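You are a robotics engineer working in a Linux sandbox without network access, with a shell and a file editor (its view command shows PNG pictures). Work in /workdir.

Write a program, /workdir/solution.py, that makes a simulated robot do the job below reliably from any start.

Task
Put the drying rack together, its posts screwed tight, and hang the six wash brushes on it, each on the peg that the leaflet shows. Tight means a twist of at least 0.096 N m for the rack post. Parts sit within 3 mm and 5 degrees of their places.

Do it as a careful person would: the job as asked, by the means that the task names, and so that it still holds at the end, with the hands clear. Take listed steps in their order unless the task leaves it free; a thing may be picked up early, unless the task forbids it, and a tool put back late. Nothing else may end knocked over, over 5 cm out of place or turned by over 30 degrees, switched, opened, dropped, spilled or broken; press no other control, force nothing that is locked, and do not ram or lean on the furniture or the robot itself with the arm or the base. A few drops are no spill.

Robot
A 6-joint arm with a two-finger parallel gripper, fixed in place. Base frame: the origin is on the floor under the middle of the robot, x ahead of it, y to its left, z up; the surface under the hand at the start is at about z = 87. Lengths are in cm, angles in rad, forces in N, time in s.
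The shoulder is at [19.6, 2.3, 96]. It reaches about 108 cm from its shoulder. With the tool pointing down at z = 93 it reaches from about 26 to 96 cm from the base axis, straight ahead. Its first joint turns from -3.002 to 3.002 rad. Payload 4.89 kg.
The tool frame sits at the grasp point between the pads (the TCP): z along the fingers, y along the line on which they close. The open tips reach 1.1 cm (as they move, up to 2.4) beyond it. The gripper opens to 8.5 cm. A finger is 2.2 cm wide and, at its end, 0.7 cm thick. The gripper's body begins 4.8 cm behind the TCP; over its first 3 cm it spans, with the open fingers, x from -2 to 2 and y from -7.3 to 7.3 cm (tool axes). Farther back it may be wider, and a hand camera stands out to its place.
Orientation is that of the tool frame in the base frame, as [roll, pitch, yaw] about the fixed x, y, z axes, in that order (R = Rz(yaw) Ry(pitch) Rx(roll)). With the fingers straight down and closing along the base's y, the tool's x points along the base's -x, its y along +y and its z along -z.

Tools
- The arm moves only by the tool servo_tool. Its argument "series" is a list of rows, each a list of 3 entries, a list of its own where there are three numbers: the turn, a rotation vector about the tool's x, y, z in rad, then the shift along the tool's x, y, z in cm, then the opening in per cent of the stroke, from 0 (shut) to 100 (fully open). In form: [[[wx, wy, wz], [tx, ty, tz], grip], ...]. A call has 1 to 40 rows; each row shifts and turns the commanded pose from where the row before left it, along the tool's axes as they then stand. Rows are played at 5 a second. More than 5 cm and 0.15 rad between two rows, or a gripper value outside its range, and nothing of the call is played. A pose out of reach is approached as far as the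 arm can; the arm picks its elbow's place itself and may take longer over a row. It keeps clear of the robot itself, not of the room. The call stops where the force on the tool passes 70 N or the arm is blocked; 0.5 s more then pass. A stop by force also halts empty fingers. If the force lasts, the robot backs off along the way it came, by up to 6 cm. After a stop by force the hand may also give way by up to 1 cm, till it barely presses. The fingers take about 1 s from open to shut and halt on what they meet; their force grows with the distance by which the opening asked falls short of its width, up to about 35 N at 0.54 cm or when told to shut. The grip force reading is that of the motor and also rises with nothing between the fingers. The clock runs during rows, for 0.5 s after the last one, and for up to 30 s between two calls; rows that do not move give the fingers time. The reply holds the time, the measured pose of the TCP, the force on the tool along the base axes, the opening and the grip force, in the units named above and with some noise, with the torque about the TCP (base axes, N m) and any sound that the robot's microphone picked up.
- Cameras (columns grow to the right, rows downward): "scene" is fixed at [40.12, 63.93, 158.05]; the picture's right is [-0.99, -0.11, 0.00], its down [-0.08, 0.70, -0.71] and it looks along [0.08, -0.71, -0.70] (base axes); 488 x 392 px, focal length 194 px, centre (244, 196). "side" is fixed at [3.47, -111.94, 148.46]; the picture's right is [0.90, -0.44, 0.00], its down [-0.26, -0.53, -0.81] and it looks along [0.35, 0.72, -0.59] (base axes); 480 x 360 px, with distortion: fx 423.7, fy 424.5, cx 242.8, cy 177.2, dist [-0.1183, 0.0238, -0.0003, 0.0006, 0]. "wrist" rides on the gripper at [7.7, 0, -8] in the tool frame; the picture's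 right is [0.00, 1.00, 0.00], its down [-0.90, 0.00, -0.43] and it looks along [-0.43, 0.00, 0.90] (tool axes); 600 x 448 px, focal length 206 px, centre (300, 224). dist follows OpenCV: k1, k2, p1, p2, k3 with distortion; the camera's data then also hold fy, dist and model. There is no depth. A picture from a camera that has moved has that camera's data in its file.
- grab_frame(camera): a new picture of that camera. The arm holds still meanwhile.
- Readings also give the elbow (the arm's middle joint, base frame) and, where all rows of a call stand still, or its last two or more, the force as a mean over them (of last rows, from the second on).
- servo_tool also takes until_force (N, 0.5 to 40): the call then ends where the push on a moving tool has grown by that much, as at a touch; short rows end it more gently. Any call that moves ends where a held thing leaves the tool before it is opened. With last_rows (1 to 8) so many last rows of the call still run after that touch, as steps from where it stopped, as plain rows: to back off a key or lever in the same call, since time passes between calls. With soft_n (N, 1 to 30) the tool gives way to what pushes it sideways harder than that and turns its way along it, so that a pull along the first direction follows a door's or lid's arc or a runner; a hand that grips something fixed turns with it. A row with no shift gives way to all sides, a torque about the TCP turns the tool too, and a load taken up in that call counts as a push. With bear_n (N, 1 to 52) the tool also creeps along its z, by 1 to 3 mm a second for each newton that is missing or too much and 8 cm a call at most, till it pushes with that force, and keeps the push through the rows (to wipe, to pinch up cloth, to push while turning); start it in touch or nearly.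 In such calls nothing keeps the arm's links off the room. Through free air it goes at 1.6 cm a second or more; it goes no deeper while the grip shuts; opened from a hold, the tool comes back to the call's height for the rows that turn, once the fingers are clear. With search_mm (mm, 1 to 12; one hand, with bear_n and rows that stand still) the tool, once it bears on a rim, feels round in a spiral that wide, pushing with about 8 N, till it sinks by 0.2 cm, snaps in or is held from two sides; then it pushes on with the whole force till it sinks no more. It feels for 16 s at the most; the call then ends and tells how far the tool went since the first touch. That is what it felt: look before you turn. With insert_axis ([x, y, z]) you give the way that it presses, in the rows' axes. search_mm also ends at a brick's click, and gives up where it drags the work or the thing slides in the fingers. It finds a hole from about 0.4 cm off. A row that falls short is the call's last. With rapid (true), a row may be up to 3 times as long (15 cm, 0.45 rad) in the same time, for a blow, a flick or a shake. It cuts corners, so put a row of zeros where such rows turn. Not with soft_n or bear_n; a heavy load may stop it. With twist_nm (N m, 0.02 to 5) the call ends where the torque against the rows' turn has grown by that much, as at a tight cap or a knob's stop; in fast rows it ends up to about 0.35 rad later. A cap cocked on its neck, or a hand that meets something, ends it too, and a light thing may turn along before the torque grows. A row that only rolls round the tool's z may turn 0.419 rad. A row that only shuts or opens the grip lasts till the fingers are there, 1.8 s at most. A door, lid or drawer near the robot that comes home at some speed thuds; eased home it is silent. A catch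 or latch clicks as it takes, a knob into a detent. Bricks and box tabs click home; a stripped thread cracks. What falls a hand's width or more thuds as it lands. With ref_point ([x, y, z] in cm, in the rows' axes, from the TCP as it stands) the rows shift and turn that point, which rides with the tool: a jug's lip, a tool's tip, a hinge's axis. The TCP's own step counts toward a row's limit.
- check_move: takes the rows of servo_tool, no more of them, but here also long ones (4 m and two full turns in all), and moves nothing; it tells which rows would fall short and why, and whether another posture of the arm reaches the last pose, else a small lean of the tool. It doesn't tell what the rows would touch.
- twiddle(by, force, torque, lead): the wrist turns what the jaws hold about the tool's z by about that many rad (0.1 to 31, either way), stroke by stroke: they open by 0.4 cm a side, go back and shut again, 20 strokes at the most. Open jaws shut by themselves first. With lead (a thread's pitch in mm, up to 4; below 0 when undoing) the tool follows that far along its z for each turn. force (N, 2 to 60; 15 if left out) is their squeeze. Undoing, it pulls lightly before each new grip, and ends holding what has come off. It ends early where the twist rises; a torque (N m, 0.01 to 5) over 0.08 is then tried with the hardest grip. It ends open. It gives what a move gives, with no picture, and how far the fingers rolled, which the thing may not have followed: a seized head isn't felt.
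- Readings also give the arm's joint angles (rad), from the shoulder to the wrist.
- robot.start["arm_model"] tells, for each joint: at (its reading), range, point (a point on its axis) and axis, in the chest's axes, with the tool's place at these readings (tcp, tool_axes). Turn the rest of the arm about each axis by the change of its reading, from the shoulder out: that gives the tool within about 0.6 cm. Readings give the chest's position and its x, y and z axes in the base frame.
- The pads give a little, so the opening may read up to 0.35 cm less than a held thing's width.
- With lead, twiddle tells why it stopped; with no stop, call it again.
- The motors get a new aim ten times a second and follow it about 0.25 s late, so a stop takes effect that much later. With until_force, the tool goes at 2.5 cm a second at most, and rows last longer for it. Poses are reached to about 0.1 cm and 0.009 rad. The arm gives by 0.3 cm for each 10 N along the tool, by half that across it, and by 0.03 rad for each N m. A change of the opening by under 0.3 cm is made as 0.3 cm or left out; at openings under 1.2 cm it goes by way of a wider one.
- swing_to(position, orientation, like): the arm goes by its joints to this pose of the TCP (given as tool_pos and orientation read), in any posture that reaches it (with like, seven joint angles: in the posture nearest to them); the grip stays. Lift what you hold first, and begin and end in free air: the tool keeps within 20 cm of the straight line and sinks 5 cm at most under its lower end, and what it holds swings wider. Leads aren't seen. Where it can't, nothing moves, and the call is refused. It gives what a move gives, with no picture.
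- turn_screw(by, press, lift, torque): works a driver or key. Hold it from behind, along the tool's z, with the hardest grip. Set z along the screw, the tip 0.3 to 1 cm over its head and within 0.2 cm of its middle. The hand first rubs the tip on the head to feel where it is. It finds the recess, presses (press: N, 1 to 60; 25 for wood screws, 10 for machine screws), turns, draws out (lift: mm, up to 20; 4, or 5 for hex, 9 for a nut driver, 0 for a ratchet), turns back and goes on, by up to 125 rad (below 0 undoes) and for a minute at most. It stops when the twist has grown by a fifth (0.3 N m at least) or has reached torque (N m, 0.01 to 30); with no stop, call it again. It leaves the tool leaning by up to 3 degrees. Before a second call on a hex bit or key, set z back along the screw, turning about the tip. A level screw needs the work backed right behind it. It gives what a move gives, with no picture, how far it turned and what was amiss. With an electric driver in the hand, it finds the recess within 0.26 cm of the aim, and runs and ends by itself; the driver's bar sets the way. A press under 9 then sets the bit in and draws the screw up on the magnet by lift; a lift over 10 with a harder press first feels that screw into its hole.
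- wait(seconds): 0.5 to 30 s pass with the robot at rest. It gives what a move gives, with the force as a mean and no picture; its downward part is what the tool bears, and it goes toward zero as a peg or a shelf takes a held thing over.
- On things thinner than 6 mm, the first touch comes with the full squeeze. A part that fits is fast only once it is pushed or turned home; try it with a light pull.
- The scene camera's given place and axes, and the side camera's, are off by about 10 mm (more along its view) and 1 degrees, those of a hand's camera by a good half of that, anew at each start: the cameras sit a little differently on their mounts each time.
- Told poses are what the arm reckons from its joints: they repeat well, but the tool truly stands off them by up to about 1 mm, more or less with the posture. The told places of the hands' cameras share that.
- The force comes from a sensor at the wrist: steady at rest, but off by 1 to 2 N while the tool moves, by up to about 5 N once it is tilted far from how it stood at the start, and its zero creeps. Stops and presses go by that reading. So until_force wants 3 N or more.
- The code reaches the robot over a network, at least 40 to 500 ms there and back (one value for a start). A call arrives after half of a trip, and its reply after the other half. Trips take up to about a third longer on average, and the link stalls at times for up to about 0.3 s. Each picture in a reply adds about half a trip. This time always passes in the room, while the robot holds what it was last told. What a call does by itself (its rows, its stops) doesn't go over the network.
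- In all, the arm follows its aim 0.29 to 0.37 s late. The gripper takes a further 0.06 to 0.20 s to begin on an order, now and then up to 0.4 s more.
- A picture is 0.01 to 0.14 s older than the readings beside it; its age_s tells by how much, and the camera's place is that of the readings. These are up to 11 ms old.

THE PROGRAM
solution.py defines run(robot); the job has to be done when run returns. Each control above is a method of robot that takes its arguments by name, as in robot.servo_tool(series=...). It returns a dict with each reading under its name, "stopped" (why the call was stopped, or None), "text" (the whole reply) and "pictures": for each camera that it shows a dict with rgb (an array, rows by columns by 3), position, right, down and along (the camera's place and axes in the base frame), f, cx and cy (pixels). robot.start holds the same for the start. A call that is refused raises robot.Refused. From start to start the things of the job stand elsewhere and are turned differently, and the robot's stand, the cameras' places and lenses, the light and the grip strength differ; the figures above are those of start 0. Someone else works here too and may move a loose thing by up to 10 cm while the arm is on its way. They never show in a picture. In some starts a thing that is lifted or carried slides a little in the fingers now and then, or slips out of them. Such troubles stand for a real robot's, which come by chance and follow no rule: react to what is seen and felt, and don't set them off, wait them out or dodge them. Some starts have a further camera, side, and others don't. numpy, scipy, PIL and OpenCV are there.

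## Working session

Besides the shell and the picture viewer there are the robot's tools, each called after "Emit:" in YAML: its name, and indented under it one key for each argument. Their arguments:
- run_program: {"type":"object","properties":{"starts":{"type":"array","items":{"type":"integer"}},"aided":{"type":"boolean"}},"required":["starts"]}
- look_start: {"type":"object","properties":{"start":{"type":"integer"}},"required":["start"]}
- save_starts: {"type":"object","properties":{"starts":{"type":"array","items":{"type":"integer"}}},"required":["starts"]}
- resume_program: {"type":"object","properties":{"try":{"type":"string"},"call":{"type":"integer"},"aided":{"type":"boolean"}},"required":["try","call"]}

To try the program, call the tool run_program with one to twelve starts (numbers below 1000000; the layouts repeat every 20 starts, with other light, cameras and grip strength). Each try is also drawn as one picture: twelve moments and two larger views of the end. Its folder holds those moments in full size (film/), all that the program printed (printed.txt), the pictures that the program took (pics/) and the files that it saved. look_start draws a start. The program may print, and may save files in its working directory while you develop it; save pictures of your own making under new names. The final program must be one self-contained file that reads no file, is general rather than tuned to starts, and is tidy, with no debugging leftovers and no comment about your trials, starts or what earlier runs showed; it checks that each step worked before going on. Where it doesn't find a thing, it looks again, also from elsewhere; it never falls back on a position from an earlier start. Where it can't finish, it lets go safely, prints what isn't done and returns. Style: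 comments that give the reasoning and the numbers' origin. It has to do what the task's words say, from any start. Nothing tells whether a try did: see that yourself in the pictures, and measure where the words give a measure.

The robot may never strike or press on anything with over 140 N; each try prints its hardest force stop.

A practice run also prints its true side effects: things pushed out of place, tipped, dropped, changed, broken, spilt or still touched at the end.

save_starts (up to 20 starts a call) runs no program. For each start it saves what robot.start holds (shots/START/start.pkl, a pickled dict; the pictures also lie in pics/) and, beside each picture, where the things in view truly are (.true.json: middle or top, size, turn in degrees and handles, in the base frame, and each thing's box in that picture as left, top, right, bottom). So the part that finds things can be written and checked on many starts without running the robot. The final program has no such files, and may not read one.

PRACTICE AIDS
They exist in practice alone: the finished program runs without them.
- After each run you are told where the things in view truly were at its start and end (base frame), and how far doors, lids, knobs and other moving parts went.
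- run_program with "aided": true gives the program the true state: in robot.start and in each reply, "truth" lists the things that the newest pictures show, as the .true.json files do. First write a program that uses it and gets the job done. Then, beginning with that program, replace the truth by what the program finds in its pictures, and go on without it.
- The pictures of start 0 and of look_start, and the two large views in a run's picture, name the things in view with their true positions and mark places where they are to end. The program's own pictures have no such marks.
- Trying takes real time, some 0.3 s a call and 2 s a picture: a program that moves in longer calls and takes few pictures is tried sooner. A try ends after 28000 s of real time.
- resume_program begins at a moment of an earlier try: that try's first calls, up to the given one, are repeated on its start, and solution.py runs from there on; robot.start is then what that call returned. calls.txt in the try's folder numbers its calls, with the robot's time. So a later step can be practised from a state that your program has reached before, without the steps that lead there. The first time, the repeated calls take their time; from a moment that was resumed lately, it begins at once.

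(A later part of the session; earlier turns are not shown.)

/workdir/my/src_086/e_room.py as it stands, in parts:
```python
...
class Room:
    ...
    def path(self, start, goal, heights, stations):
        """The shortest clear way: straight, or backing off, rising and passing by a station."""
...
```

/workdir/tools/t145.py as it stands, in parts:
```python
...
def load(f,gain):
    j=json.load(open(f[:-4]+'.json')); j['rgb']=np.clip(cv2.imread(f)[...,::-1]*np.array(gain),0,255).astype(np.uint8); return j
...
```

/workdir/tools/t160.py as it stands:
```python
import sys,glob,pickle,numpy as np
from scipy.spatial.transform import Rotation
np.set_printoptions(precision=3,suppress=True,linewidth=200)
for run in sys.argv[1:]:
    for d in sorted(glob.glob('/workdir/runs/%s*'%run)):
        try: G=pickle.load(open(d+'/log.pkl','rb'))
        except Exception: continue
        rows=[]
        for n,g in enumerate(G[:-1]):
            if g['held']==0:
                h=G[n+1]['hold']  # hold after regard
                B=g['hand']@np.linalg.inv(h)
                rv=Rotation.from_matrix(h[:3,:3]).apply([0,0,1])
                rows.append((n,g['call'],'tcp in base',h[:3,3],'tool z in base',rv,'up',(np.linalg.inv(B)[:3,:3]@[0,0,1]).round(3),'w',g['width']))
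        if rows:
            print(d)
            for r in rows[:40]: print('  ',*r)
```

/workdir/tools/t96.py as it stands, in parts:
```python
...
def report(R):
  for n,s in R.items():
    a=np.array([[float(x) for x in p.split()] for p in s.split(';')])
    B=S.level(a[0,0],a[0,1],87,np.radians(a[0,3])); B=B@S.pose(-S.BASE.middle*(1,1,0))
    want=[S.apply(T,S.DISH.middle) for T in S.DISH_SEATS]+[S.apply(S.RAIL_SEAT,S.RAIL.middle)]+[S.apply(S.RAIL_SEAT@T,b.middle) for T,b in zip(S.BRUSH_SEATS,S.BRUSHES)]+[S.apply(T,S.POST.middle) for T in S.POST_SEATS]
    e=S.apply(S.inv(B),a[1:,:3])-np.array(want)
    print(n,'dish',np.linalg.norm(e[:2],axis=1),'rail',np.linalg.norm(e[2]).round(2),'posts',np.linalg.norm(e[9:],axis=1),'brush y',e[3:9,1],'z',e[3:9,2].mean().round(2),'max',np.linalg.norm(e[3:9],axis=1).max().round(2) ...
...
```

```bash
cd /workdir && python3 tools/t160.py 091 | cut -c1-140; for d in runs/091_*; do echo $d $(grep -m1 "F \[.*, -[0-9]*\.[0-9]\] .* w 0\.[45]" $d/printed.txt | grep -o "ff [0-9.]*"); done; cat tools/t_082.py | head -30; cat tools/t96.py
```

```text
/workdir/runs/091_start491
   14 40 tcp in base [ 0.032 -0.803  3.621] tool z in base [-0.004  0.001 -1.   ] up [ 0.001 -0.002  1.   ] w 0.48
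   15 42 tcp in base [ 0.027 -0.805  3.621] tool z in base [-0.003  0.002 -1.   ] up [-0.003  0.006  1.   ] w 0.48
   16 44 tcp in base [ 0.025 -0.804  3.621] tool z in base [-0.003  0.001 -1.   ] up [-0.003  0.007  1.   ] w 0.48
   17 46 tcp in base [ 0.027 -0.794  3.626] tool z in base [-0.002  0.001 -1.   ] up [0. 0. 1.] w 0.48
   18 48 tcp in base [ 0.017 -0.821  3.627] tool z in base [-0.001  0.004 -1.   ] up [-0.006 -0.003  1.   ] w 0.48
   19 50 tcp in base [-0.025 -0.828  3.625] tool z in base [ 0.002  0.006 -1.   ] up [-0.003 -0.003  1.   ] w 0.48
   20 52 tcp in base [-0.043 -0.832  3.625] tool z in base [ 0.003  0.008 -1.   ] up [-0.005  0.001  1.   ] w 0.48
   21 54 tcp in base [-0.008 -0.83   3.627] tool z in base [ 0.001  0.009 -1.   ] up [-0.003 -0.003  1.   ] w 0.48
   22 56 tcp in base [-0.018 -0.83   3.631] tool z in base [ 0.001  0.01  -1.   ] up [-0.003 -0.002  1.   ] w 0.48
   23 58 tcp in base [-0.012 -0.829  3.63 ] tool z in base [ 0.001  0.01  -1.   ] up [-0.003 -0.003  1.   ] w 0.48
   24 60 tcp in base [-0.009 -0.829  3.627] tool z in base [ 0.001  0.01  -1.   ] up [-0.003 -0.003  1.   ] w 0.48
/workdir/runs/091_start511
   14 40 tcp in base [-0.016 -0.808  3.624] tool z in base [ 0.003  0.002 -1.   ] up [ 0.    -0.001  1.   ] w 0.48
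   15 42 tcp in base [-0.034 -0.811  3.624] tool z in base [ 0.004  0.002 -1.   ] up [0.    0.003 1.   ] w 0.48
   16 44 tcp in base [-0.032 -0.815  3.623] tool z in base [ 0.004  0.002 -1.   ] up [0.001 0.002 1.   ] w 0.48
   17 46 tcp in base [-0.024 -0.836  3.621] tool z in base [ 0.004  0.003 -1.   ] up [-0.003 -0.002  1.   ] w 0.48
   18 48 tcp in base [-0.029 -0.835  3.623] tool z in base [ 0.004  0.004 -1.   ] up [-0.009  0.001  1.   ] w 0.48
   19 50 tcp in base [-0.027 -0.835  3.623] tool z in base [ 0.003  0.005 -1.   ] up [-0.003 -0.003  1.   ] w 0.48
   20 52 tcp in base [-0.051 -0.831  3.623] tool z in base [ 0.004  0.005 -1.   ] up [ 0.002 -0.004  1.   ] w 0.48
   21 54 tcp in base [-0.028 -0.833  3.623] tool z in base [ 0.002  0.005 -1.   ] up [ 0.002 -0.007  1.   ] w 0.48
   22 56 tcp in base [-0.051 -0.835  3.621] tool z in base [ 0.003  0.006 -1.   ] up [0.003 0.001 1.   ] w 0.48
   23 58 tcp in base [-0.048 -0.829  3.622] tool z in base [ 0.002  0.006 -1.   ] up [0.003 0.001 1.   ] w 0.48
   24 60 tcp in base [-0.056 -0.832  3.622] tool z in base [ 0.003  0.006 -1.   ] up [0.002 0.001 1.   ] w 0.48
/workdir/runs/091_start519
   14 40 tcp in base [-0.012 -0.814  3.683] tool z in base [-0.002  0.022 -1.   ] up [ 0.004 -0.023  1.   ] w 0.47
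   15 42 tcp in base [-0.01  -0.817  3.686] tool z in base [-0.002  0.024 -1.   ] up [-0.003 -0.004  1.   ] w 0.47
   16 44 tcp in base [-0.019 -0.821  3.686] tool z in base [-0.002  0.024 -1.   ] up [-0.003 -0.005  1.   ] w 0.47
   17 46 tcp in base [-0.009 -0.836  3.688] tool z in base [-0.002  0.029 -1.   ] up [-0.001 -0.007  1.   ] w 0.47
   18 48 tcp in base [-0.013 -0.835  3.693] tool z in base [-0.002  0.033 -0.999] up [-0.    -0.008  1.   ] w 0.47
   19 50 tcp in base [-0.009 -0.838  3.699] tool z in base [-0.003  0.038 -0.999] up [-0.001 -0.01   1.   ] w 0.47
   20 52 tcp in base [-0.042 -0.862  3.703] tool z in base [-0.     0.043 -0.999] up [-0.    -0.007  1.   ] w 0.47
   21 54 tcp in base [-0.05  -0.875  3.707] tool z in base [-0.     0.047 -0.999] up [-0.001 -0.006  1.   ] w 0.47
   22 56 tcp in base [-0.059 -0.884  3.711] tool z in base [ 0.     0.053 -0.999] up [ 0.002 -0.003  1.   ] w 0.47
   23 58 tcp in base [-0.059 -0.886  3.713] tool z in base [-0.     0.054 -0.999] up [ 0.003 -0.004  1.   ] w 0.47
   24 60 tcp in base [-0.057 -0.89   3.713] tool z in base [-0.     0.056 -0.998] up [-0.001  0.001  1.   ] w 0.47
/workdir/runs/091_start531
   14 40 tcp in base [-0.023 -0.799  3.686] tool z in base [ 0.003  0.    -1.   ] up [-0.004 -0.002  1.   ] w 0.48
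   15 42 tcp in base [-0.031 -0.8    3.686] tool z in base [ 0.003  0.    -1.   ] up [0.001 0.005 1.   ] w 0.48
   16 44 tcp in base [-0.024 -0.799  3.686] tool z in base [ 0.003  0.    -1.   ] up [0.002 0.005 1.   ] w 0.48
   17 46 tcp in base [-0.023 -0.803  3.685] tool z in base [ 0.003  0.001 -1.   ] up [-0.007  0.002  1.   ] w 0.48
   18 48 tcp in base [-0.023 -0.804  3.687] tool z in base [ 0.003  0.001 -1.   ] up [-0.001 -0.002  1.   ] w 0.48
   19 50 tcp in base [-0.025 -0.809  3.685] tool z in base [ 0.003  0.002 -1.   ] up [-0.003 -0.004  1.   ] w 0.48
   20 52 tcp in base [-0.03  -0.808  3.685] tool z in base [ 0.004  0.003 -1.   ] up [-0.004 -0.002  1.   ] w 0.48
   21 54 tcp in base [-0.009 -0.807  3.687] tool z in base [ 0.002  0.004 -1.   ] up [ 0.002 -0.007  1.   ] w 0.48
   22 56 tcp in base [-0.014 -0.809  3.686] tool z in base [ 0.002  0.005 -1.   ] up [ 0.001 -0.007  1.   ] w 0.48
   23 58 tcp in base [-0.005 -0.808  3.686] tool z in base [ 0.002  0.006 -1.   ] up [ 0.002 -0.007  1.   ] w 0.48
   24 60 tcp in base [-0.006 -0.81   3.685] tool z in base [ 0.002  0.006 -1.   ] up [ 0.002 -0.007  1.   ] w 0.48
/workdir/runs/091_start559
   14 40 tcp in base [-0.005 -0.772  3.696] tool z in base [ 0.005 -0.005 -1.   ] up [-0.001  0.001  1.   ] w 0.48
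   15 42 tcp in base [-0.01  -0.771  3.696] tool z in base [ 0.005 -0.005 -1.   ] up [0.004 0.004 1.   ] w 0.48
   16 44 tcp in base [-0.001 -0.773  3.696] tool z in base [ 0.005 -0.005 -1.   ] up [0.004 0.004 1.   ] w 0.48
   17 46 tcp in base [ 0.011 -0.777  3.696] tool z in base [ 0.003 -0.004 -1.   ] up [0.004 0.002 1.   ] w 0.48
   18 48 tcp in base [ 0.038 -0.781  3.698] tool z in base [ 0.001 -0.005 -1.   ] up [-0.002  0.     1.   ] w 0.48
   19 50 tcp in base [-0.015 -0.779  3.696] tool z in base [ 0.003 -0.004 -1.   ] up [-0.01  -0.001  1.   ] w 0.48
   20 52 tcp in base [-0.024 -0.778  3.698] tool z in base [ 0.003 -0.004 -1.   ] up [-0.003  0.001  1.   ] w 0.48
   21 54 tcp in base [-0.03  -0.783  3.697] tool z in base [ 0.004 -0.003 -1.   ] up [-0.003 -0.004  1.   ] w 0.48
   22 56 tcp in base [-0.017 -0.783  3.697] tool z in base [ 0.002 -0.003 -1.   ] up [-0.    -0.001  1.   ] w 0.48
   23 58 tcp in base [-0.011 -0.782  3.697] tool z in base [ 0.002 -0.002 -1.   ] up [ 0.    -0.002  1.   ] w 0.48
   24 60 tcp in base [-0.018 -0.781  3.697] tool z in base [ 0.002 -0.002 -1.   ] up [-0.    -0.002  1.   ] w 0.48
/workdir/runs/091_start565
   14 40 tcp in base [ 0.107 -0.748  3.67 ] tool z in base [-0.002 -0.006 -1.   ] up [0.001 0.001 1.   ] w 0.48
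   15 42 tcp in base [ 0.116 -0.752  3.669] tool z in base [-0.003 -0.006 -1.   ] up [ 0.001 -0.     1.   ] w 0.48
   16 44 tcp in base [ 0.102 -0.744  3.671] tool z in base [-0.002 -0.006 -1.   ] up [-0.002  0.004  1.   ] w 0.48
   17 46 tcp in base [ 0.096 -0.751  3.673] tool z in base [-0.003 -0.005 -1.   ] up [ 0.002 -0.002  1.   ] w 0.48
   18 48 tcp in base [ 0.094 -0.863  4.059] tool z in base [-0.004  0.037 -0.999] up [ 0.    -0.041  0.999] w 0.48
   19 50 tcp in base [ 0.091 -0.87   4.062] tool z in base [-0.004  0.041 -0.999] up [ 0.001 -0.001  1.   ] w 0.48
   20 52 tcp in base [ 0.09  -0.878  4.066] tool z in base [-0.004  0.045 -0.999] up [ 0.    -0.005  1.   ] w 0.48
   21 54 tcp in base [-0.004 -1.698  4.331] tool z in base [ 0.036  0.405 -0.914] up [-0.037 -0.355  0.934] w 0.48
   27 74 tcp in base [-0.074 -0.754  3.641] tool z in base [ 0.002  0.    -1.   ] up [-0.004 -0.008  1.   ] w 0.48
   28 76 tcp in base [-0.098 -0.76   3.64 ] tool z in base [ 0.004  0.    -1.   ] up [-0.003 -0.002  1.   ] w 0.48
   29 78 tcp in base [-0.109 -0.75   3.64 ] tool z in base [ 0.004 -0.001 -1.   ] up [-0.003 -0.002  1.   ] w 0.48
   30 80 tcp in base [-0.1   -0.768  3.64 ] tool z in base [ 0.004  0.002 -1.   ] up [-0.001 -0.01   1.   ] w 0.48
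   31 82 tcp in base [-0.096 -0.752  3.64 ] tool z in base [ 0.004  0.    -1.   ] up [ 0.004 -0.003  1.   ] w 0.48
   32 84 tcp in base [-0.107 -0.766  3.64 ] tool z in base [ 0.004  0.001 -1.   ] up [ 0.004 -0.004  1.   ] w 0.48
runs/091_start491 ff 25.7
runs/091_start511 ff 26.1
runs/091_start519 ff 19.4
runs/091_start531 ff 28.7
runs/091_start559 ff 37.9
runs/091_start565 ff 23.1
import sys
sys.path.insert(0,'/workdir/tools')
from t96 import report
R={
476:"47.5 -62.6 88.6 -82;45.0 -57.2 89.1 -82;46.6 -68.6 89.1 -82;48.4 -62.5 106.6 -82;45.7 -53.3 99.6 -82;46.4 -57.0 99.8 -83;46.6 -60.8 100.0 -82;47.2 -64.6 100.2 -82;48.0 -68.4 100.5 -83;48.2 -72.0 100.6 -83;48.9 -54.8 98.4 0;51.0 -69.8 98.4 0",
477:"27.0 -67.8 88.6 -145;30.8 -63.1 89.1 -145;21.3 -69.8 89.1 -145;27.5 -68.6 106.6 -145;34.5 -62.0 99.6 -145;31.5 -64.4 99.8 -145;28.4 -66.5 100.0 -145;25.1 -68.5 100.2 -143;22.2 -70.9 100.4 -145;19.0 -73.0 100.6 -145;34.7 -65.5 98.4 0;22.2 -74.2 98.4 0",
478:"48.5 -58.4 88.6 -87;46.5 -52.7 89.1 -86;47.2 -64.3 89.1 -87;49.4 -58.3 106.6 -87;47.5 -49.0 99.6 -87;47.8 -52.7 99.8 -87;48.2 -56.5 100.0 -87;48.2 -60.2 100.2 -86;48.6 -64.0 100.4 -87;48.6 -67.9 100.6 -87;50.5 -50.7 98.4 0;51.4 -65.9 98.4 0",
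479:"49.4 -58.6 88.6 -90;47.6 -52.8 89.1 -90;47.8 -64.5 89.1 -90;50.3 -58.6 106.6 -90;49.0 -49.1 99.6 -88;49.2 -52.9 99.8 -91;49.2 -56.7 100.0 -90;49.0 -60.5 100.2 -89;49.2 -64.3 100.4 -89;49.0 -68.0 100.6 -89;51.8 -51.0 98.4 0;52.0 -66.2 98.4 0",
480:"46.4 -61.9 88.6 -89;44.6 -56.2 89.1 -89;44.7 -67.7 89.1 -89;47.3 -61.9 106.6 -89;45.9 -52.4 99.6 -89;45.9 -56.2 99.8 -89;45.9 -60.0 100.0 -89;46.2 -63.8 100.2 -89;46.3 -67.7 100.5 -89;46.2 -71.5 100.6 -89;48.8 -54.3 98.4 0;49.0 -69.5 98.4 0",
481:"43.6 -54.6 88.6 -88;41.7 -48.9 89.1 -88;42.1 -60.5 89.1 -88;44.4 -54.6 106.6 -88;42.7 -45.1 99.7 -88;42.8 -49.0 99.9 -89;43.0 -52.7 100.1 -88;43.2 -56.6 100.3 -89;43.5 -60.3 100.5 -88;43.3 -64.1 100.7 -89;45.8 -47.0 98.4 0;46.3 -62.2 98.4 0",
482:"47.4 -63.1 88.6 -96;46.3 -57.2 89.1 -96;45.0 -68.6 89.1 -96;48.3 -63.2 106.6 -96;48.0 -53.6 99.6 -96;47.4 -57.4 99.8 -96;47.4 -61.2 100.1 -96;46.8 -64.9 100.2 -96;46.5 -68.8 100.4 -96;45.9 -72.4 100.6 -95;50.6 -55.8 98.4 0;49.1 -70.9 98.4 0",
484:"47.4 -58.2 88.6 -85;45.1 -52.6 89.1 -85;46.2 -64.1 89.1 -85;48.3 -58.1 106.6 -85;46.1 -48.8 99.6 -85;46.5 -52.6 99.8 -85;46.8 -56.3 100.1 -85;47.2 -60.2 100.2 -85;47.7 -63.9 100.4 -85;47.7 -67.8 100.6 -85;49.2 -50.4 98.4 0;50.5 -65.6 98.4 0",
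485:"41.1 -62.9 88.6 -94;39.8 -57.0 89.1 -94;39.0 -68.6 89.1 -94;42.0 -63.0 106.6 -94;41.4 -53.5 99.7 -95;41.1 -57.2 99.9 -94;40.8 -61.0 100.1 -95;40.5 -64.8 100.3 -94;40.2 -68.7 100.5 -95;39.8 -72.4 100.6 -94;44.2 -55.6 98.4 0;43.0 -70.7 98.4 0",
486:"54.9 -57.5 88.6 -92;53.4 -51.6 89.1 -92;52.9 -63.2 89.1 -92;55.8 -57.5 106.6 -92;54.8 -48.0 99.6 -93;54.7 -51.8 99.8 -92;54.6 -55.5 100.1 -92;54.5 -59.4 100.2 -93;54.3 -63.1 100.4 -92;54.0 -67.0 100.6 -93;57.7 -50.0 98.4 0;57.1 -65.2 98.4 0",
487:"45.1 -64.3 88.6 -91;43.5 -58.5 89.1 -91;43.3 -70.1 89.1 -91;46.0 -64.3 106.6 -91;44.8 -54.8 99.6 -91;44.9 -58.6 99.8 -91;44.8 -62.4 100.0 -91;44.7 -66.1 100.2 -91;44.8 -69.9 100.4 -91;44.6 -73.7 100.6 -91;47.8 -56.8 98.4 0;47.5 -72.0 98.4 0",
}
report(R)
import sys,numpy as np
sys.path.insert(0,'/workdir/my')
import final_056 as S
np.set_printoptions(precision=2,suppress=True,linewidth=200)
# base; dishes; rail; six brushes; posts  (x y z yaw)
R={
345:"43.0 -64.2 88.6 -99;42.3 -58.3 89.1 -99;40.4 -69.7 89.1 -99;43.9 -64.4 106.6 -99;44.0 -54.8 99.6 -99;43.5 -58.6 99.8 -100;43.1 -62.3 100.0 -99;42.3 -66.1 100.2 -99;41.8 -69.7 100.4 -99;41.0 -73.6 100.6 -99;46.7 -57.1 98.4 0;44.3 -72.1 98.4 0",
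346:"54.8 -57.5 88.6 -92;53.3 -51.7 89.1 -92;53.0 -63.2 89.1 -92;55.7 -57.5 106.6 -92;54.8 -48.0 99.6 -94;54.9 -51.7 99.8 -91;54.6 -55.5 100.0 -93;54.4 -59.4 100.2 -92;54.4 -63.1 100.4 -92;54.2 -66.9 100.6 -91;57.6 -50.0 98.4 0;57.1 -65.2 98.4 0",
347:"45.3 -64.3 88.6 -92;43.7 -58.5 89.1 -92;43.3 -70.0 89.1 -92;46.2 -64.4 106.6 -92;45.1 -54.9 99.6 -94;44.8 -58.6 99.8 -89;45.0 -62.5 100.0 -90;44.6 -66.2 100.2 -92;44.7 -70.0 100.4 -91;44.3 -73.9 100.6 -93;48.0 -56.8 98.4 0;47.5 -72.0 98.4 0",
348:"49.9 -53.6 88.6 -90;48.3 -47.9 89.1 -90;48.2 -59.5 89.1 -90;50.8 -53.6 106.6 -90;49.5 -44.2 99.6 -90;49.5 -47.9 99.8 -90;49.6 -51.7 100.0 -90;49.5 -55.6 100.2 -90;49.5 -59.3 100.4 -90;49.2 -63.2 100.6 -91;52.5 -46.1 98.4 0;52.4 -61.3 98.4 0",
349:"35.3 -63.2 88.6 -134;38.2 -57.9 89.1 -134;30.1 -66.2 89.1 -134;36.0 -63.8 106.6 -134;41.6 -56.1 99.6 -133;39.0 -58.9 99.8 -135;36.3 -61.5 100.0 -134;33.8 -64.4 100.2 -135;31.1 -67.1 100.4 -134;28.3 -69.8 100.6 -134;42.4 -59.5 98.4 0;31.8 -70.4 98.4 0",
350:"78.5 -29.6 88.6 -93;77.2 -23.7 89.1 -93;76.6 -35.3 89.1 87;79.5 -29.7 106.6 -93;78.7 -20.1 99.6 -93;78.5 -23.9 99.8 -93;78.3 -27.6 100.0 -93;78.3 -31.6 100.2 -93;78.0 -35.2 100.4 -93;77.7 -39.2 100.6 -93;81.4 -22.2 98.4 0;80.7 -37.3 98.4 0",
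351:"78.3 -24.4 88.6 -83;75.9 -18.9 89.1 -83;77.4 -30.4 89.1 -83;79.2 -24.3 106.6 -83;76.7 -15.0 99.6 -82;77.3 -18.8 99.8 -83;77.6 -22.6 100.0 -83;78.1 -26.4 100.2 -83;78.7 -30.2 100.4 -83;79.1 -33.9 100.6 -82;79.8 -16.5 98.4 0;81.8 -31.6 98.4 0",
352:"38.0 -68.4 88.6 -137;41.2 -63.2 89.1 43;32.6 -71.1 89.1 -137;38.6 -69.1 106.6 -137;44.7 -61.6 99.6 -137;41.9 -64.3 99.8 -137;39.1 -66.8 100.0 -137;36.3 -69.4 100.2 -137;33.6 -72.1 100.4 -137;30.7 -74.6 100.6 -137;45.3 -65.0 98.4 0;34.2 -75.4 98.4 0",
353:"47.8 -51.3 88.6 -91;46.2 -45.5 89.1 -91;46.0 -57.1 89.1 -91;48.7 -51.3 106.6 -91;47.4 -41.8 99.7 -91;47.4 -45.6 99.9 -91;47.3 -49.3 100.1 -91;47.2 -53.2 100.3 -91;47.3 -57.0 100.5 -91;47.0 -60.8 100.7 -91;50.4 -43.7 98.4 0;50.1 -58.9 98.4 0",
354:"46.1 -63.5 88.6 -85;43.9 -57.9 89.1 -85;45.0 -69.4 89.1 -85;47.0 -63.4 106.6 -85;44.7 -54.1 99.6 -84;45.3 -57.9 99.8 -85;45.7 -61.7 100.0 -85;46.0 -65.5 100.2 -85;46.4 -69.3 100.4 -85;46.5 -73.0 100.6 -85;48.0 -55.7 98.4 0;49.3 -70.9 98.4 0",
355:"43.5 -63.7 88.6 -77;40.5 -58.4 89.1 -77;43.1 -69.8 89.1 -77;44.3 -63.5 106.6 -77;40.9 -54.5 99.6 -77;41.9 -58.2 99.8 -77;42.6 -62.0 100.0 -77;43.5 -65.6 100.2 -77;44.4 -69.3 100.4 -77;45.1 -73.2 100.6 -77;44.2 -55.8 98.4 0;47.6 -70.6 98.4 0",
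356:"47.4 -62.4 88.6 -83;44.9 -56.9 89.1 -83;46.4 -68.4 89.1 -83;48.3 -62.3 106.6 -83;45.7 -53.1 99.6 -82;46.2 -56.8 99.8 -83;46.8 -60.5 100.0 -83;47.2 -64.3 100.2 -82;48.0 -68.1 100.4 -83;47.9 -72.0 100.6 -83;48.9 -54.6 98.4 0;50.8 -69.6 98.4 0",
}
def report(R):
  for n,s in R.items():
    a=np.array([[float(x) for x in p.split()] for p in s.split(';')])
    B=S.level(a[0,0],a[0,1],87,np.radians(a[0,3])); B=B@S.pose(-S.BASE.middle*(1,1,0))
    want=[S.apply(T,S.DISH.middle) for T in S.DISH_SEATS]+[S.apply(S.RAIL_SEAT,S.RAIL.middle)]+[S.apply(S.RAIL_SEAT@T,b.middle) for T,b in zip(S.BRUSH_SEATS,S.BRUSHES)]+[S.apply(T,S.POST.middle) for T in S.POST_SEATS]
    e=S.apply(S.inv(B),a[1:,:3])-np.array(want)
    print(n,'dish',np.linalg.norm(e[:2],axis=1),'rail',np.linalg.norm(e[2]).round(2),'posts',np.linalg.norm(e[9:],axis=1),'brush y',e[3:9,1],'z',e[3:9,2].mean().round(2),'max',np.linalg.norm(e[3:9],axis=1).max().round(2),'yaw',np.abs((a[1:10,3]-a[0,3]+90)%180-90).max())
if __name__=='__main__': report(R)
```

```bash
cd /workdir && cat > tools/t_091.py <<'E'
import sys
sys.path.insert(0,'/workdir/tools')
from t96 import report
R={
519:"49.5 -58.5 88.6 -90;47.8 -52.7 89.1 -90;47.9 -64.3 89.1 -89;50.4 -58.5 106.6 -90;49.1 -48.9 99.6 -89;49.3 -52.8 99.8 -90;49.2 -56.6 100.0 -89;49.2 -60.4 100.2 -90;49.4 -64.2 100.4 -90;49.2 -68.0 100.6 -90;52.0 -50.9 98.4 0;52.1 -66.1 98.4 0",
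511:"78.2 -24.2 88.6 -82;75.6 -18.8 89.1 -81;77.4 -30.3 89.1 -82;79.1 -24.1 106.6 -82;76.2 -14.9 99.7 -79;76.7 -18.7 99.9 -84;77.3 -22.4 100.1 -80;77.8 -26.2 100.3 -83;78.6 -29.9 100.5 -81;79.1 -33.7 100.6 -82;79.6 -16.3 98.4 0;81.8 -31.4 98.4 0",
531:"78.2 -24.5 88.6 -83;75.9 -18.9 89.1 -83;77.3 -30.5 89.1 -83;79.1 -24.4 106.6 -83;76.7 -15.1 99.6 -84;77.3 -18.9 99.8 -83;77.7 -22.7 100.0 -84;78.1 -26.5 100.2 -83;78.6 -30.1 100.4 -83;78.9 -34.1 100.6 -83;79.8 -16.7 98.4 0;81.6 -31.8 98.4 0",
491:"78.3 -24.5 88.6 -83;75.9 -19.0 89.1 -83;77.3 -30.5 89.1 -83;79.2 -24.4 106.6 -83;76.4 -15.2 99.6 -81;77.2 -18.8 99.8 -83;77.6 -22.7 100.0 -81;78.1 -26.4 100.2 -83;78.7 -30.2 100.4 -83;79.1 -34.0 100.6 -83;79.8 -16.6 98.4 0;81.7 -31.7 98.4 0",
559:"49.6 -58.5 88.6 -89;47.7 -52.7 89.1 -89;47.9 -64.3 89.1 -89;50.4 -58.5 106.6 -89;48.9 -49.0 99.6 -89;49.1 -52.8 99.8 -89;49.2 -56.6 100.0 -89;49.2 -60.4 100.2 -89;49.3 -64.3 100.5 -90;49.1 -68.1 100.6 -89;52.0 -50.8 98.4 0;52.1 -66.0 98.4 0",
565:"41.0 -63.9 88.6 -95;39.7 -58.0 89.1 -95;38.8 -69.6 89.1 -95;41.9 -64.0 106.6 -95;41.3 -54.5 99.6 -95;40.8 -58.3 99.8 -95;40.6 -62.0 100.0 -94;40.4 -65.8 100.2 -95;40.3 -69.7 100.4 -96;39.7 -73.3 100.6 -95;44.1 -56.6 98.4 0;42.8 -71.7 98.4 0",
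}
report(R)
E
python3 tools/t_091.py; awk '/== rail/{f=1} /== red brush/{f=0} f' runs/091_start511/printed.txt | grep -v "fit .* brush" | cut -c1-210 | tail -70
```

```text
519 dish [0.05 0.11] rail 0.05 posts [0.1 0.2] brush y [0.07 0.27 0.17 0.17 0.37 0.17] z -0.37 max 0.52 yaw 1.0
511 dish [0.16 0.15] rail 0.06 posts [0.09 0.17] brush y [-0.22 -0.25 -0.17 -0.2   0.07  0.04] z -0.29 max 0.37 yaw 3.0
531 dish [0.12 0.1 ] rail 0.06 posts [0.15 0.1 ] brush y [ 0.13  0.26  0.19  0.13  0.18 -0.01] z -0.37 max 0.45 yaw 1.0
491 dish [0.07 0.06] rail 0.06 posts [0.08 0.1 ] brush y [-0.28  0.07 -0.01  0.04  0.17  0.11] z -0.37 max 0.47 yaw 2.0
559 dish [0.12 0.12] rail 0.05 posts [0.15 0.07] brush y [-0.06  0.07  0.1   0.04  0.07 -0.2 ] z -0.35 max 0.43 yaw 1.0
565 dish [0.13 0.09] rail 0.06 posts [0.08 0.07] brush y [-0.05 -0.22 -0.09  0.04  0.28 -0.01] z -0.37 max 0.48 yaw 1.0
      fit rail v[47] s0.72 l0.34 n331 step [ 0.036 -0.05   0.324 -0.013  0.008  0.003] mid [ 57.741 -26.04   89.875]
      fit rail v[47] s0.40 l0.33 n353 step [ 0.082 -0.012  0.497 -0.011 -0.033 -0.003] mid [ 57.777 -26.05   89.544]
      fit rail v[47] s0.30 l0.35 n368 step [-0.195  0.087  0.262 -0.004  0.008  0.003] mid [ 57.908 -25.834  88.799]
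      fit rail v[47] s0.22 l0.37 n367 step [ 0.071  0.07   0.224 -0.002  0.003  0.014] mid [ 57.842 -26.105  88.258]
      fit rail v[47] s0.23 l0.40 n373 step [-0.082  0.082  0.183 -0.001  0.015  0.022] mid [ 57.876 -25.978  87.715]
      fit rail v[47] s0.17 l0.39 n373 step [-0.167  0.012  0.08  -0.001  0.011  0.011] mid [ 57.825 -25.864  87.113]
      fit rail v[47] s0.72 l0.34 n330 step [ 0.035 -0.05   0.135 -0.012  0.009  0.003] mid [ 57.741 -26.041  89.885]
      fit rail v[47] s0.71 l0.34 n330 step [ 0.035 -0.05   0.139 -0.012  0.01   0.003] mid [ 57.74  -26.041  89.888]
      fit rail v[47] s0.72 l0.34 n331 step [ 0.036 -0.056  0.119 -0.016  0.009  0.003] mid [ 57.738 -26.04   89.875]
    #154 servo t524 4  [67.27, -25.92, 92.11] F [0.1, 0.5, -0.6] M [-0.08, 0.04, 0.01] ff 28.2 w 2.41  
    #155 servo t526 9  [76.62, -24.51, 111.15] F [0.0, 0.0, -1.7] M [-0.01, 0.0, -0.01] ff 27.6 w 2.41  
    #156 view 48
      fit rail v[48] s0.72 l0.38 n328 step [-0.004  0.004  0.013  0.003 -0.002  0.001] mid [ 75.086 -24.841 109.338]
      fit rail v[48] s0.72 l0.39 n330 step [-0.003  0.005  0.207  0.003 -0.003  0.001] mid [ 75.087 -24.841 109.331]
      fit rail v[48] s0.37 l0.38 n366 step [ 0.061  0.06   0.308  0.002 -0.009 -0.   ] mid [ 75.152 -24.889 108.933]
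      fit rail v[48] s0.30 l0.39 n365 step [-0.03   0.016  0.354  0.002  0.    -0.011] mid [ 75.093 -24.797 108.481]
      fit rail v[48] s0.23 l0.40 n371 step [-0.14  -0.002  0.398 -0.002  0.009 -0.016] mid [ 75.062 -24.689 108.031]
      fit rail v[48] s0.21 l0.42 n370 step [-0.068  0.014 -0.024  0.    -0.     0.004] mid [ 75.089 -24.78  107.105]
      fit rail v[48] s0.21 l0.43 n370 step [-0.054 -0.01   0.302 -0.002 -0.022  0.004] mid [ 75.067 -24.781 106.934]
      fit rail v[48] s0.72 l0.39 n330 step [-0.003  0.007  0.007  0.004 -0.003  0.001] mid [ 75.088 -24.84  109.331]
      fit rail v[48] s0.72 l0.38 n327 step [-0.004  0.01   0.022  0.007 -0.002  0.001] mid [ 75.088 -24.841 109.341]
      fit rail v[48] s0.72 l0.39 n329 step [-0.003  0.007  0.009  0.004 -0.003  0.001] mid [ 75.088 -24.84  109.331]
      fit base v[48] s0.59 l0.72 n207 step [-0.005  0.012  0.     0.     0.    -0.   ] mid [ 78.148 -24.392  88.531]
      fit base v[48] s0.59 l0.72 n207 step [-0.006  0.014  0.    -0.     0.    -0.   ] mid [ 78.149 -24.391  88.531]
      fit base v[48] s0.59 l0.72 n207 step [-0.006  0.014  0.     0.     0.    -0.001] mid [ 78.149 -24.391  88.531]
    #157 servo t529 3  [80.56, -23.87, 111.13] F [-0.1, 0.7, -1.9] M [-0.09, -0.01, 0.01] ff 27.6 w 2.41  
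    #158 view 49
      fit rail v[49] s0.74 l0.37 n329 step [ 0.002 -0.008 -0.006 -0.002  0.004 -0.001] mid [ 79.02  -24.207 109.315]
      fit rail v[49] s0.74 l0.37 n329 step [ 0.002 -0.011  0.193 -0.003  0.004 -0.001] mid [ 79.019 -24.207 109.316]
      fit rail v[49] s0.45 l0.38 n350 step [ 0.036  0.019  0.46  -0.003 -0.024 -0.005] mid [ 79.048 -24.208 109.082]
      fit rail v[49] s0.30 l0.41 n363 step [ 0.025 -0.099  0.409  0.    -0.026  0.003] mid [ 78.93  -24.226 108.526]
      fit rail v[49] s0.25 l0.41 n369 step [-0.233 -0.024  0.473  0.001  0.015 -0.018] mid [ 78.964 -23.96  108.09 ]
      fit rail v[49] s0.20 l0.43 n371 step [-0.064 -0.03   0.023  0.001  0.009  0.002] mid [ 78.988 -24.154 107.14 ]
      fit rail v[49] s0.19 l0.42 n330 step [-0.12   0.048  0.135  0.    -0.011  0.008] mid [ 79.056 -24.08  106.753]
      fit rail v[49] s0.74 l0.37 n329 step [ 0.002 -0.012 -0.008 -0.004  0.004 -0.001] mid [ 79.018 -24.207 109.316]
      fit rail v[49] s0.74 l0.37 n331 step [ 0.004 -0.015 -0.03  -0.007  0.002 -0.001] mid [ 79.018 -24.207 109.3  ]
      fit rail v[49] s0.74 l0.37 n331 step [ 0.003 -0.015 -0.027 -0.007  0.002 -0.001] mid [ 79.018 -24.207 109.302]
      fit base v[49] s0.94 l0.76 n64 step [-0.035  0.023  0.    -0.     0.     0.   ] mid [ 78.165 -24.354  88.531]
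      fit base v[49] s0.97 l0.76 n63 step [-0.094  0.024  0.    -0.     0.     0.   ] mid [ 78.158 -24.295  88.531]
      fit base v[49] s0.78 l0.00 n12 step [ 0.     0.916  0.     0.    -0.     0.012] mid [ 79.054 -24.258  88.531]
    #159 servo t531 2  [80.55, -23.88, 111.13] F [-0.2, 0.6, -1.5] M [-0.08, -0.02, 0.0] ff 27.8 w 2.41  
      offset [-0.022  0.008  2.781]
      offset [-0.022  0.008  2.781]
      offset [-0.022  0.008  2.781]
    #160 servo t536 18 {'until_force': 9.0} [80.56, -23.9, 108.47] F [0.6, 0.0, 0.1] M [-0.02, 0.04, 0.01] ff 27.8 w 2.41 stopped in row 18: the force on the tool changed by as much as was ask 
      offset [-0.006  0.015  0.121]
    #161 servo t538 9  [80.48, -23.96, 108.55] F [3.7, -0.7, 0.7] M [0.0, -0.01, -0.08] ff 28.0 w 2.41  
    #162 servo t541 2  [80.51, -23.96, 108.54] F [0.5, 0.0, -0.3] M [0.01, 0.08, 0.02] ff 0.0 w 4.0  
    #163 servo t543 7  [80.37, -23.93, 113.47] F [0.5, -0.1, -1.0] M [0.03, 0.08, 0.01] ff 0.0 w 4.0  
    #164 view 50
      fit base v[50] s0.67 l0.72 n114 step [-0.034  0.009  0.    -0.     0.    -0.   ] mid [ 78.169 -24.319  88.531]
      fit base v[50] s0.65 l0.72 n107 step [-0.037  0.009  0.    -0.     0.    -0.001] mid [ 78.168 -24.316  88.531]
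      fit base v[50] s0.49 l0.71 n112 step [ 0.157  0.009 -0.    -0.    -0.    -0.001] mid [ 78.197 -24.508  88.531]
      fit rail v[50] s0.45 l0.51 n405 step [ 0.07   0.021 -0.     0.    -0.     0.001] mid [ 79.041 -24.262 106.531]
rail: the rail is not seen in its place
    #165 servo t547 13  [68.87, -21.64, 110.0] F [0.4, 0.3, -1.1] M [-0.02, -0.01, -0.02] ff 0.0 w 4.0  
    #166 view 51
    #167 servo t551 15  [69.28, -20.28, 110.0] F [0.0, -0.4, -1.0] M [0.04, -0.04, 0.01] ff 0.0 w 4.0  
    #168 view 52
      fit rail v[51, 52] s0.64 l0.69 n805 step [-0.103 -0.035  0.077 -0.004 -0.004 -0.006] mid [ 78.992 -24.153 106.614]
      fit rail v[51, 52] s0.63 l0.69 n799 step [-0.106  0.016  0.072 -0.006 -0.004  0.001] mid [ 79.045 -24.154 106.612]
    #169 servo t556 15  [76.23, -25.57, 120.33] F [0.3, 1.2, -0.7] M [-0.13, 0.0, -0.06] ff 0.1 w 4.0  
    #170 view 53
    #171 servo t560 16  [77.64, -21.34, 120.3] F [-0.2, 0.0, -0.5] M [-0.03, -0.03, -0.01] ff 0.1 w 4.0  
    #172 view 54
      fit rail v[51, 52, 53, 54] s0.66 l0.58 n1953 step [ 0.009 -0.015  0.003  0.006  0.002  0.002] mid [ 78.975 -24.17  106.609]
      fit rail v[53, 54] s0.67 l0.52 n1133 step [ 0.014  0.011 -0.004  0.006  0.001  0.001] mid [ 78.984 -24.185 106.596]
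      fit rail v[53, 54] s0.67 l0.52 n1148 step [ 0.001 -0.002  0.005  0.    -0.     0.001] mid [ 78.983 -24.187 106.601]
      fit holder v[51, 52] s0.70 l0.90 n218 step [-0.031  0.063 -0.     0.     0.     0.003] mid [76.021  0.034 88.081]
      fit rail v[51, 52] s0.62 l0.70 n798 step [-0.043  0.049  0.     0.    -0.     0.008] mid [ 79.027 -24.15  106.601]
```

View /workdir/runs/091_start511/film.png

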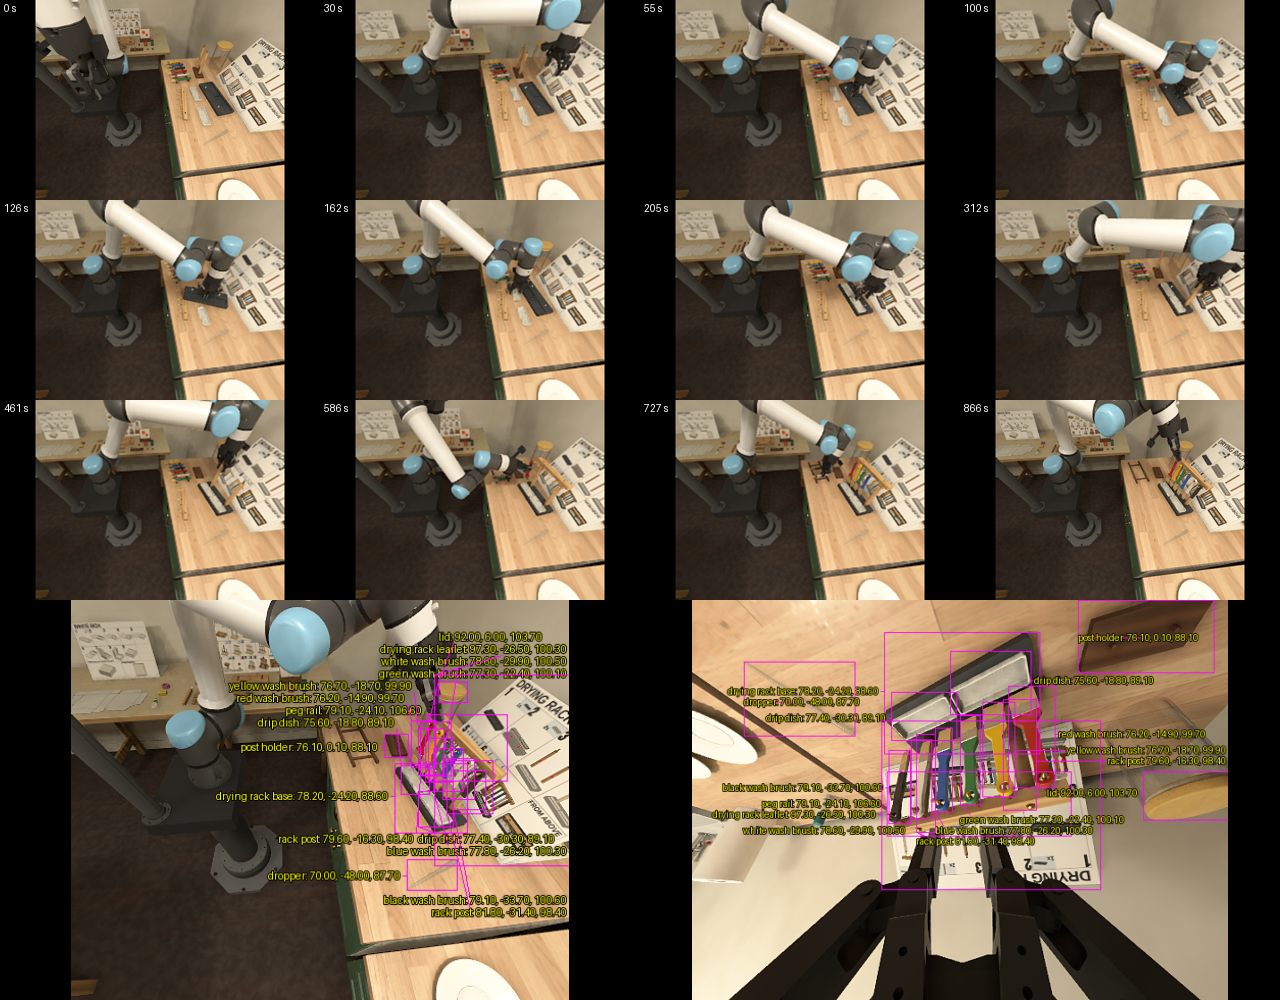

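```bash
cd /workdir && grep -n "BRUSH_SEATS =" -B3 -A2 my/final_056.py; python3 tools/t_082.py; ls start0 start0/pics shots/0 shots/0/pics; python3 - <<'E'
import json,glob
for f in glob.glob('/workdir/shots/0/**/*.true.json',recursive=True)[:1]:
    j=json.load(open(f)); print(f); print(json.dumps(j)[:2500])
E
```

```text
926-RAIL_SEAT = shift(0, STUDS[0][1], BASE_TOP + POST_SHOULDER)
927-# Seats in the rail's axes: eye up, flat side to the front, and half way along the peg, as in the
928-# leaflet. The brushes' weight tips the rail, which swings them back a little: hence the 0.12 cm.
929:BRUSH_SEATS = [pose((x, -RAIL_HALF - PEG_LENGTH / 2 - 0.12, PEG_HEIGHT), np.c_[Z, -X, -Y]) for x in PEGS]
930-EYE_PLAY = 0.3  # cm by which a brush's eye hangs below the middle of its peg
931-
476 dish [0.12 0.06] rail 0.06 posts [0.1  0.07] brush y [-0.02  0.16 -0.17 -0.11  0.16 -0.15] z -0.35 max 0.41 yaw 1.0
477 dish [0.06 0.09] rail 0.1 posts [0.14 0.09] brush y [ 0.02  0.27  0.21 -0.05  0.26  0.14] z -0.37 max 0.46 yaw 2.0
478 dish [0.05 0.11] rail 0.08 posts [0.02 0.11] brush y [-0.04  0.07  0.27  0.08  0.28  0.07] z -0.37 max 0.47 yaw 1.0
479 dish [0.11 0.15] rail 0.05 posts [0.  0.2] brush y [0.07 0.27 0.27 0.07 0.27 0.07] z -0.37 max 0.46 yaw 2.0
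480 dish [0.09 0.12] rail 0.05 posts [0.14 0.08] brush y [0.14 0.07 0.   0.24 0.27 0.1 ] z -0.35 max 0.44 yaw 0.0
481 dish [0.06 0.07] rail 0.06 posts [0.1 0.1] brush y [-0.1  -0.13 -0.06  0.    0.17 -0.16] z -0.27 max 0.32 yaw 1.0
482 dish [0.07 0.15] rail 0.06 posts [0.02 0.11] brush y [ 0.07 -0.13  0.27  0.06  0.17 -0.05] z -0.35 max 0.41 yaw 1.0
484 dish [0.12 0.06] rail 0.06 posts [0.07 0.06] brush y [-0.01  0.06  0.04  0.1   0.27 -0.07] z -0.35 max 0.46 yaw 0.0
485 dish [0.05 0.06] rail 0.07 posts [0.21 0.06] brush y [ 0.11  0.07  0.04  0.   -0.02 -0.16] z -0.29 max 0.41 yaw 1.0
486 dish [0.07 0.12] rail 0.06 posts [0.14 0.07] brush y [ 0.04  0.07  0.1   0.14  0.07 -0.1 ] z -0.35 max 0.39 yaw 1.0
487 dish [0.06 0.06] rail 0.05 posts [0.18 0.15] brush y [0.   0.17 0.14 0.1  0.27 0.13] z -0.37 max 0.47 yaw 0.0
shots/0:
pics
start.pkl

shots/0/pics:
000_scene.json
000_scene.png
000_scene.true.json
000_side.json
000_side.png
000_side.true.json
000_wrist.json
000_wrist.png
000_wrist.true.json

start0:
pics

start0/pics:
000_scene.json
000_scene.png
000_side.json
000_side.png
000_wrist.json
000_wrist.png
/workdir/shots/0/pics/000_wrist.true.json
{"time_s": 0.0, "things": [{"name": "drying rack base", "centre": [46.4, -61.9, 88.6], "size": [24.4, 9.8, 3.2], "yaw": -89.0, "tilt": 0, "foot_top_z": [87.0, 90.2], "box": [132, 235, 244, 274]}, {"name": "drip dish", "centre": [36.7, -56.6, 87.8], "size": [11.0, 4.0, 1.7], "yaw": -89.0, "tilt": 0, "foot_top_z": [87.0, 88.7], "box": [177, 209, 232, 228]}, {"name": "drip dish", "centre": [36.4, -69.5, 87.8], "size": [11.0, 4.0, 1.7], "yaw": -88.0, "tilt": 0, "foot_top_z": [87.0, 88.7], "box": [118, 207, 175, 227]}, {"name": "peg rail", "centre": [27.7, -60.9, 87.8], "size": [23.0, 5.5, 1.6], "yaw": -86.0, "tilt": 0, "foot_top_z":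 [87.0, 88.6], "box": [120, 161, 235, 196]}, {"name": "red wash brush", "centre": [30.3, -35.8, 88.5], "size": [3.4, 0.7, 15.1], "yaw": -87.0, "tilt": 90, "foot_top_z": [88.2, 88.9], "box": [288, 153, 306, 225]}, {"name": "yellow wash brush", "centre": [29.9, -23.5, 88.5], "size": [3.0, 0.7, 14.7], "yaw": -87.0, "tilt": 90, "foot_top_z": [88.2, 88.9], "box": [351, 152, 368, 222]}, {"name": "green wash brush", "centre": [31.1, -44.0, 88.5], "size": [2.6, 0.7, 14.3], "yaw": -87.0, "tilt": 90, "foot_top_z": [88.2, 88.9], "box": [248, 159, 267, 226]}, {"name": "blue wash brush", "centre": [30.5, -27.6, 88.5], "size": [2.2, 0.7, 13.9], "yaw": -87.0, "tilt": 90, "foot_top_z": [88.2, 88.9], "box": [333, 157, 344, 223]}, {"name": "white wash brush", "centre": [31.3, -39.8, 88.5], "size": [1.8, 0.7, 13.5], "yaw": -87.0, "tilt": 90, "foot_top_z": [88.2, 88.9], "box": [272, 163, 285, 225]}, {"name": "black wash brush", "centre": [31.1, -31.6, 88.5], "size": [1.8, 0.7, 13.1], "yaw": -87.0, "tilt": 90, "foot_top_z": [88.2, 88.9], "box": [314, 163, 322, 224]}, {"name": "rack post", "centre": [47.8, -29.8, 97.6], "size": [2.0, 2.0, 18.8], "yaw": -86.0, "tilt": 0, "foot_top_z": [88.2, 107.0], "box": [319, 257, 338, 329]}, {"name": "rack post", "centre": [48.2, -36.2, 97.6], "size": [2.0, 2.0, 18.8], "yaw": -86.0, "tilt": 0, "foot_top_z": [88.2, 107.0], "box": [290, 258, 301, 331]}, {"name": "brush rest", "centre": [31.4, -33.7, 87.6], "size": [24.4, 9.5, 1.2], "yaw": -87.0, "tilt": 0, "foot_top_z": [87.0, 88.2], "box": [248, 170, 368, 219]}, {"name": "post holder", "centre": [48.0, -33.0, 88.1], "size": [12.0, 5.6, 2.3], "yaw": -86.0, "tilt": 0, "foot_top_z": [87.0, 89.3], "box": [284, 248, 334, 271]}, {"name": "lid", "centre": [62.0, -29.0, 103.7], "size": [10.0, 10.0, 2.5], "yaw": -180.0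, "tilt": 0, "foot_top_z": [102.4, 105.0], "box": [307, 341,
```

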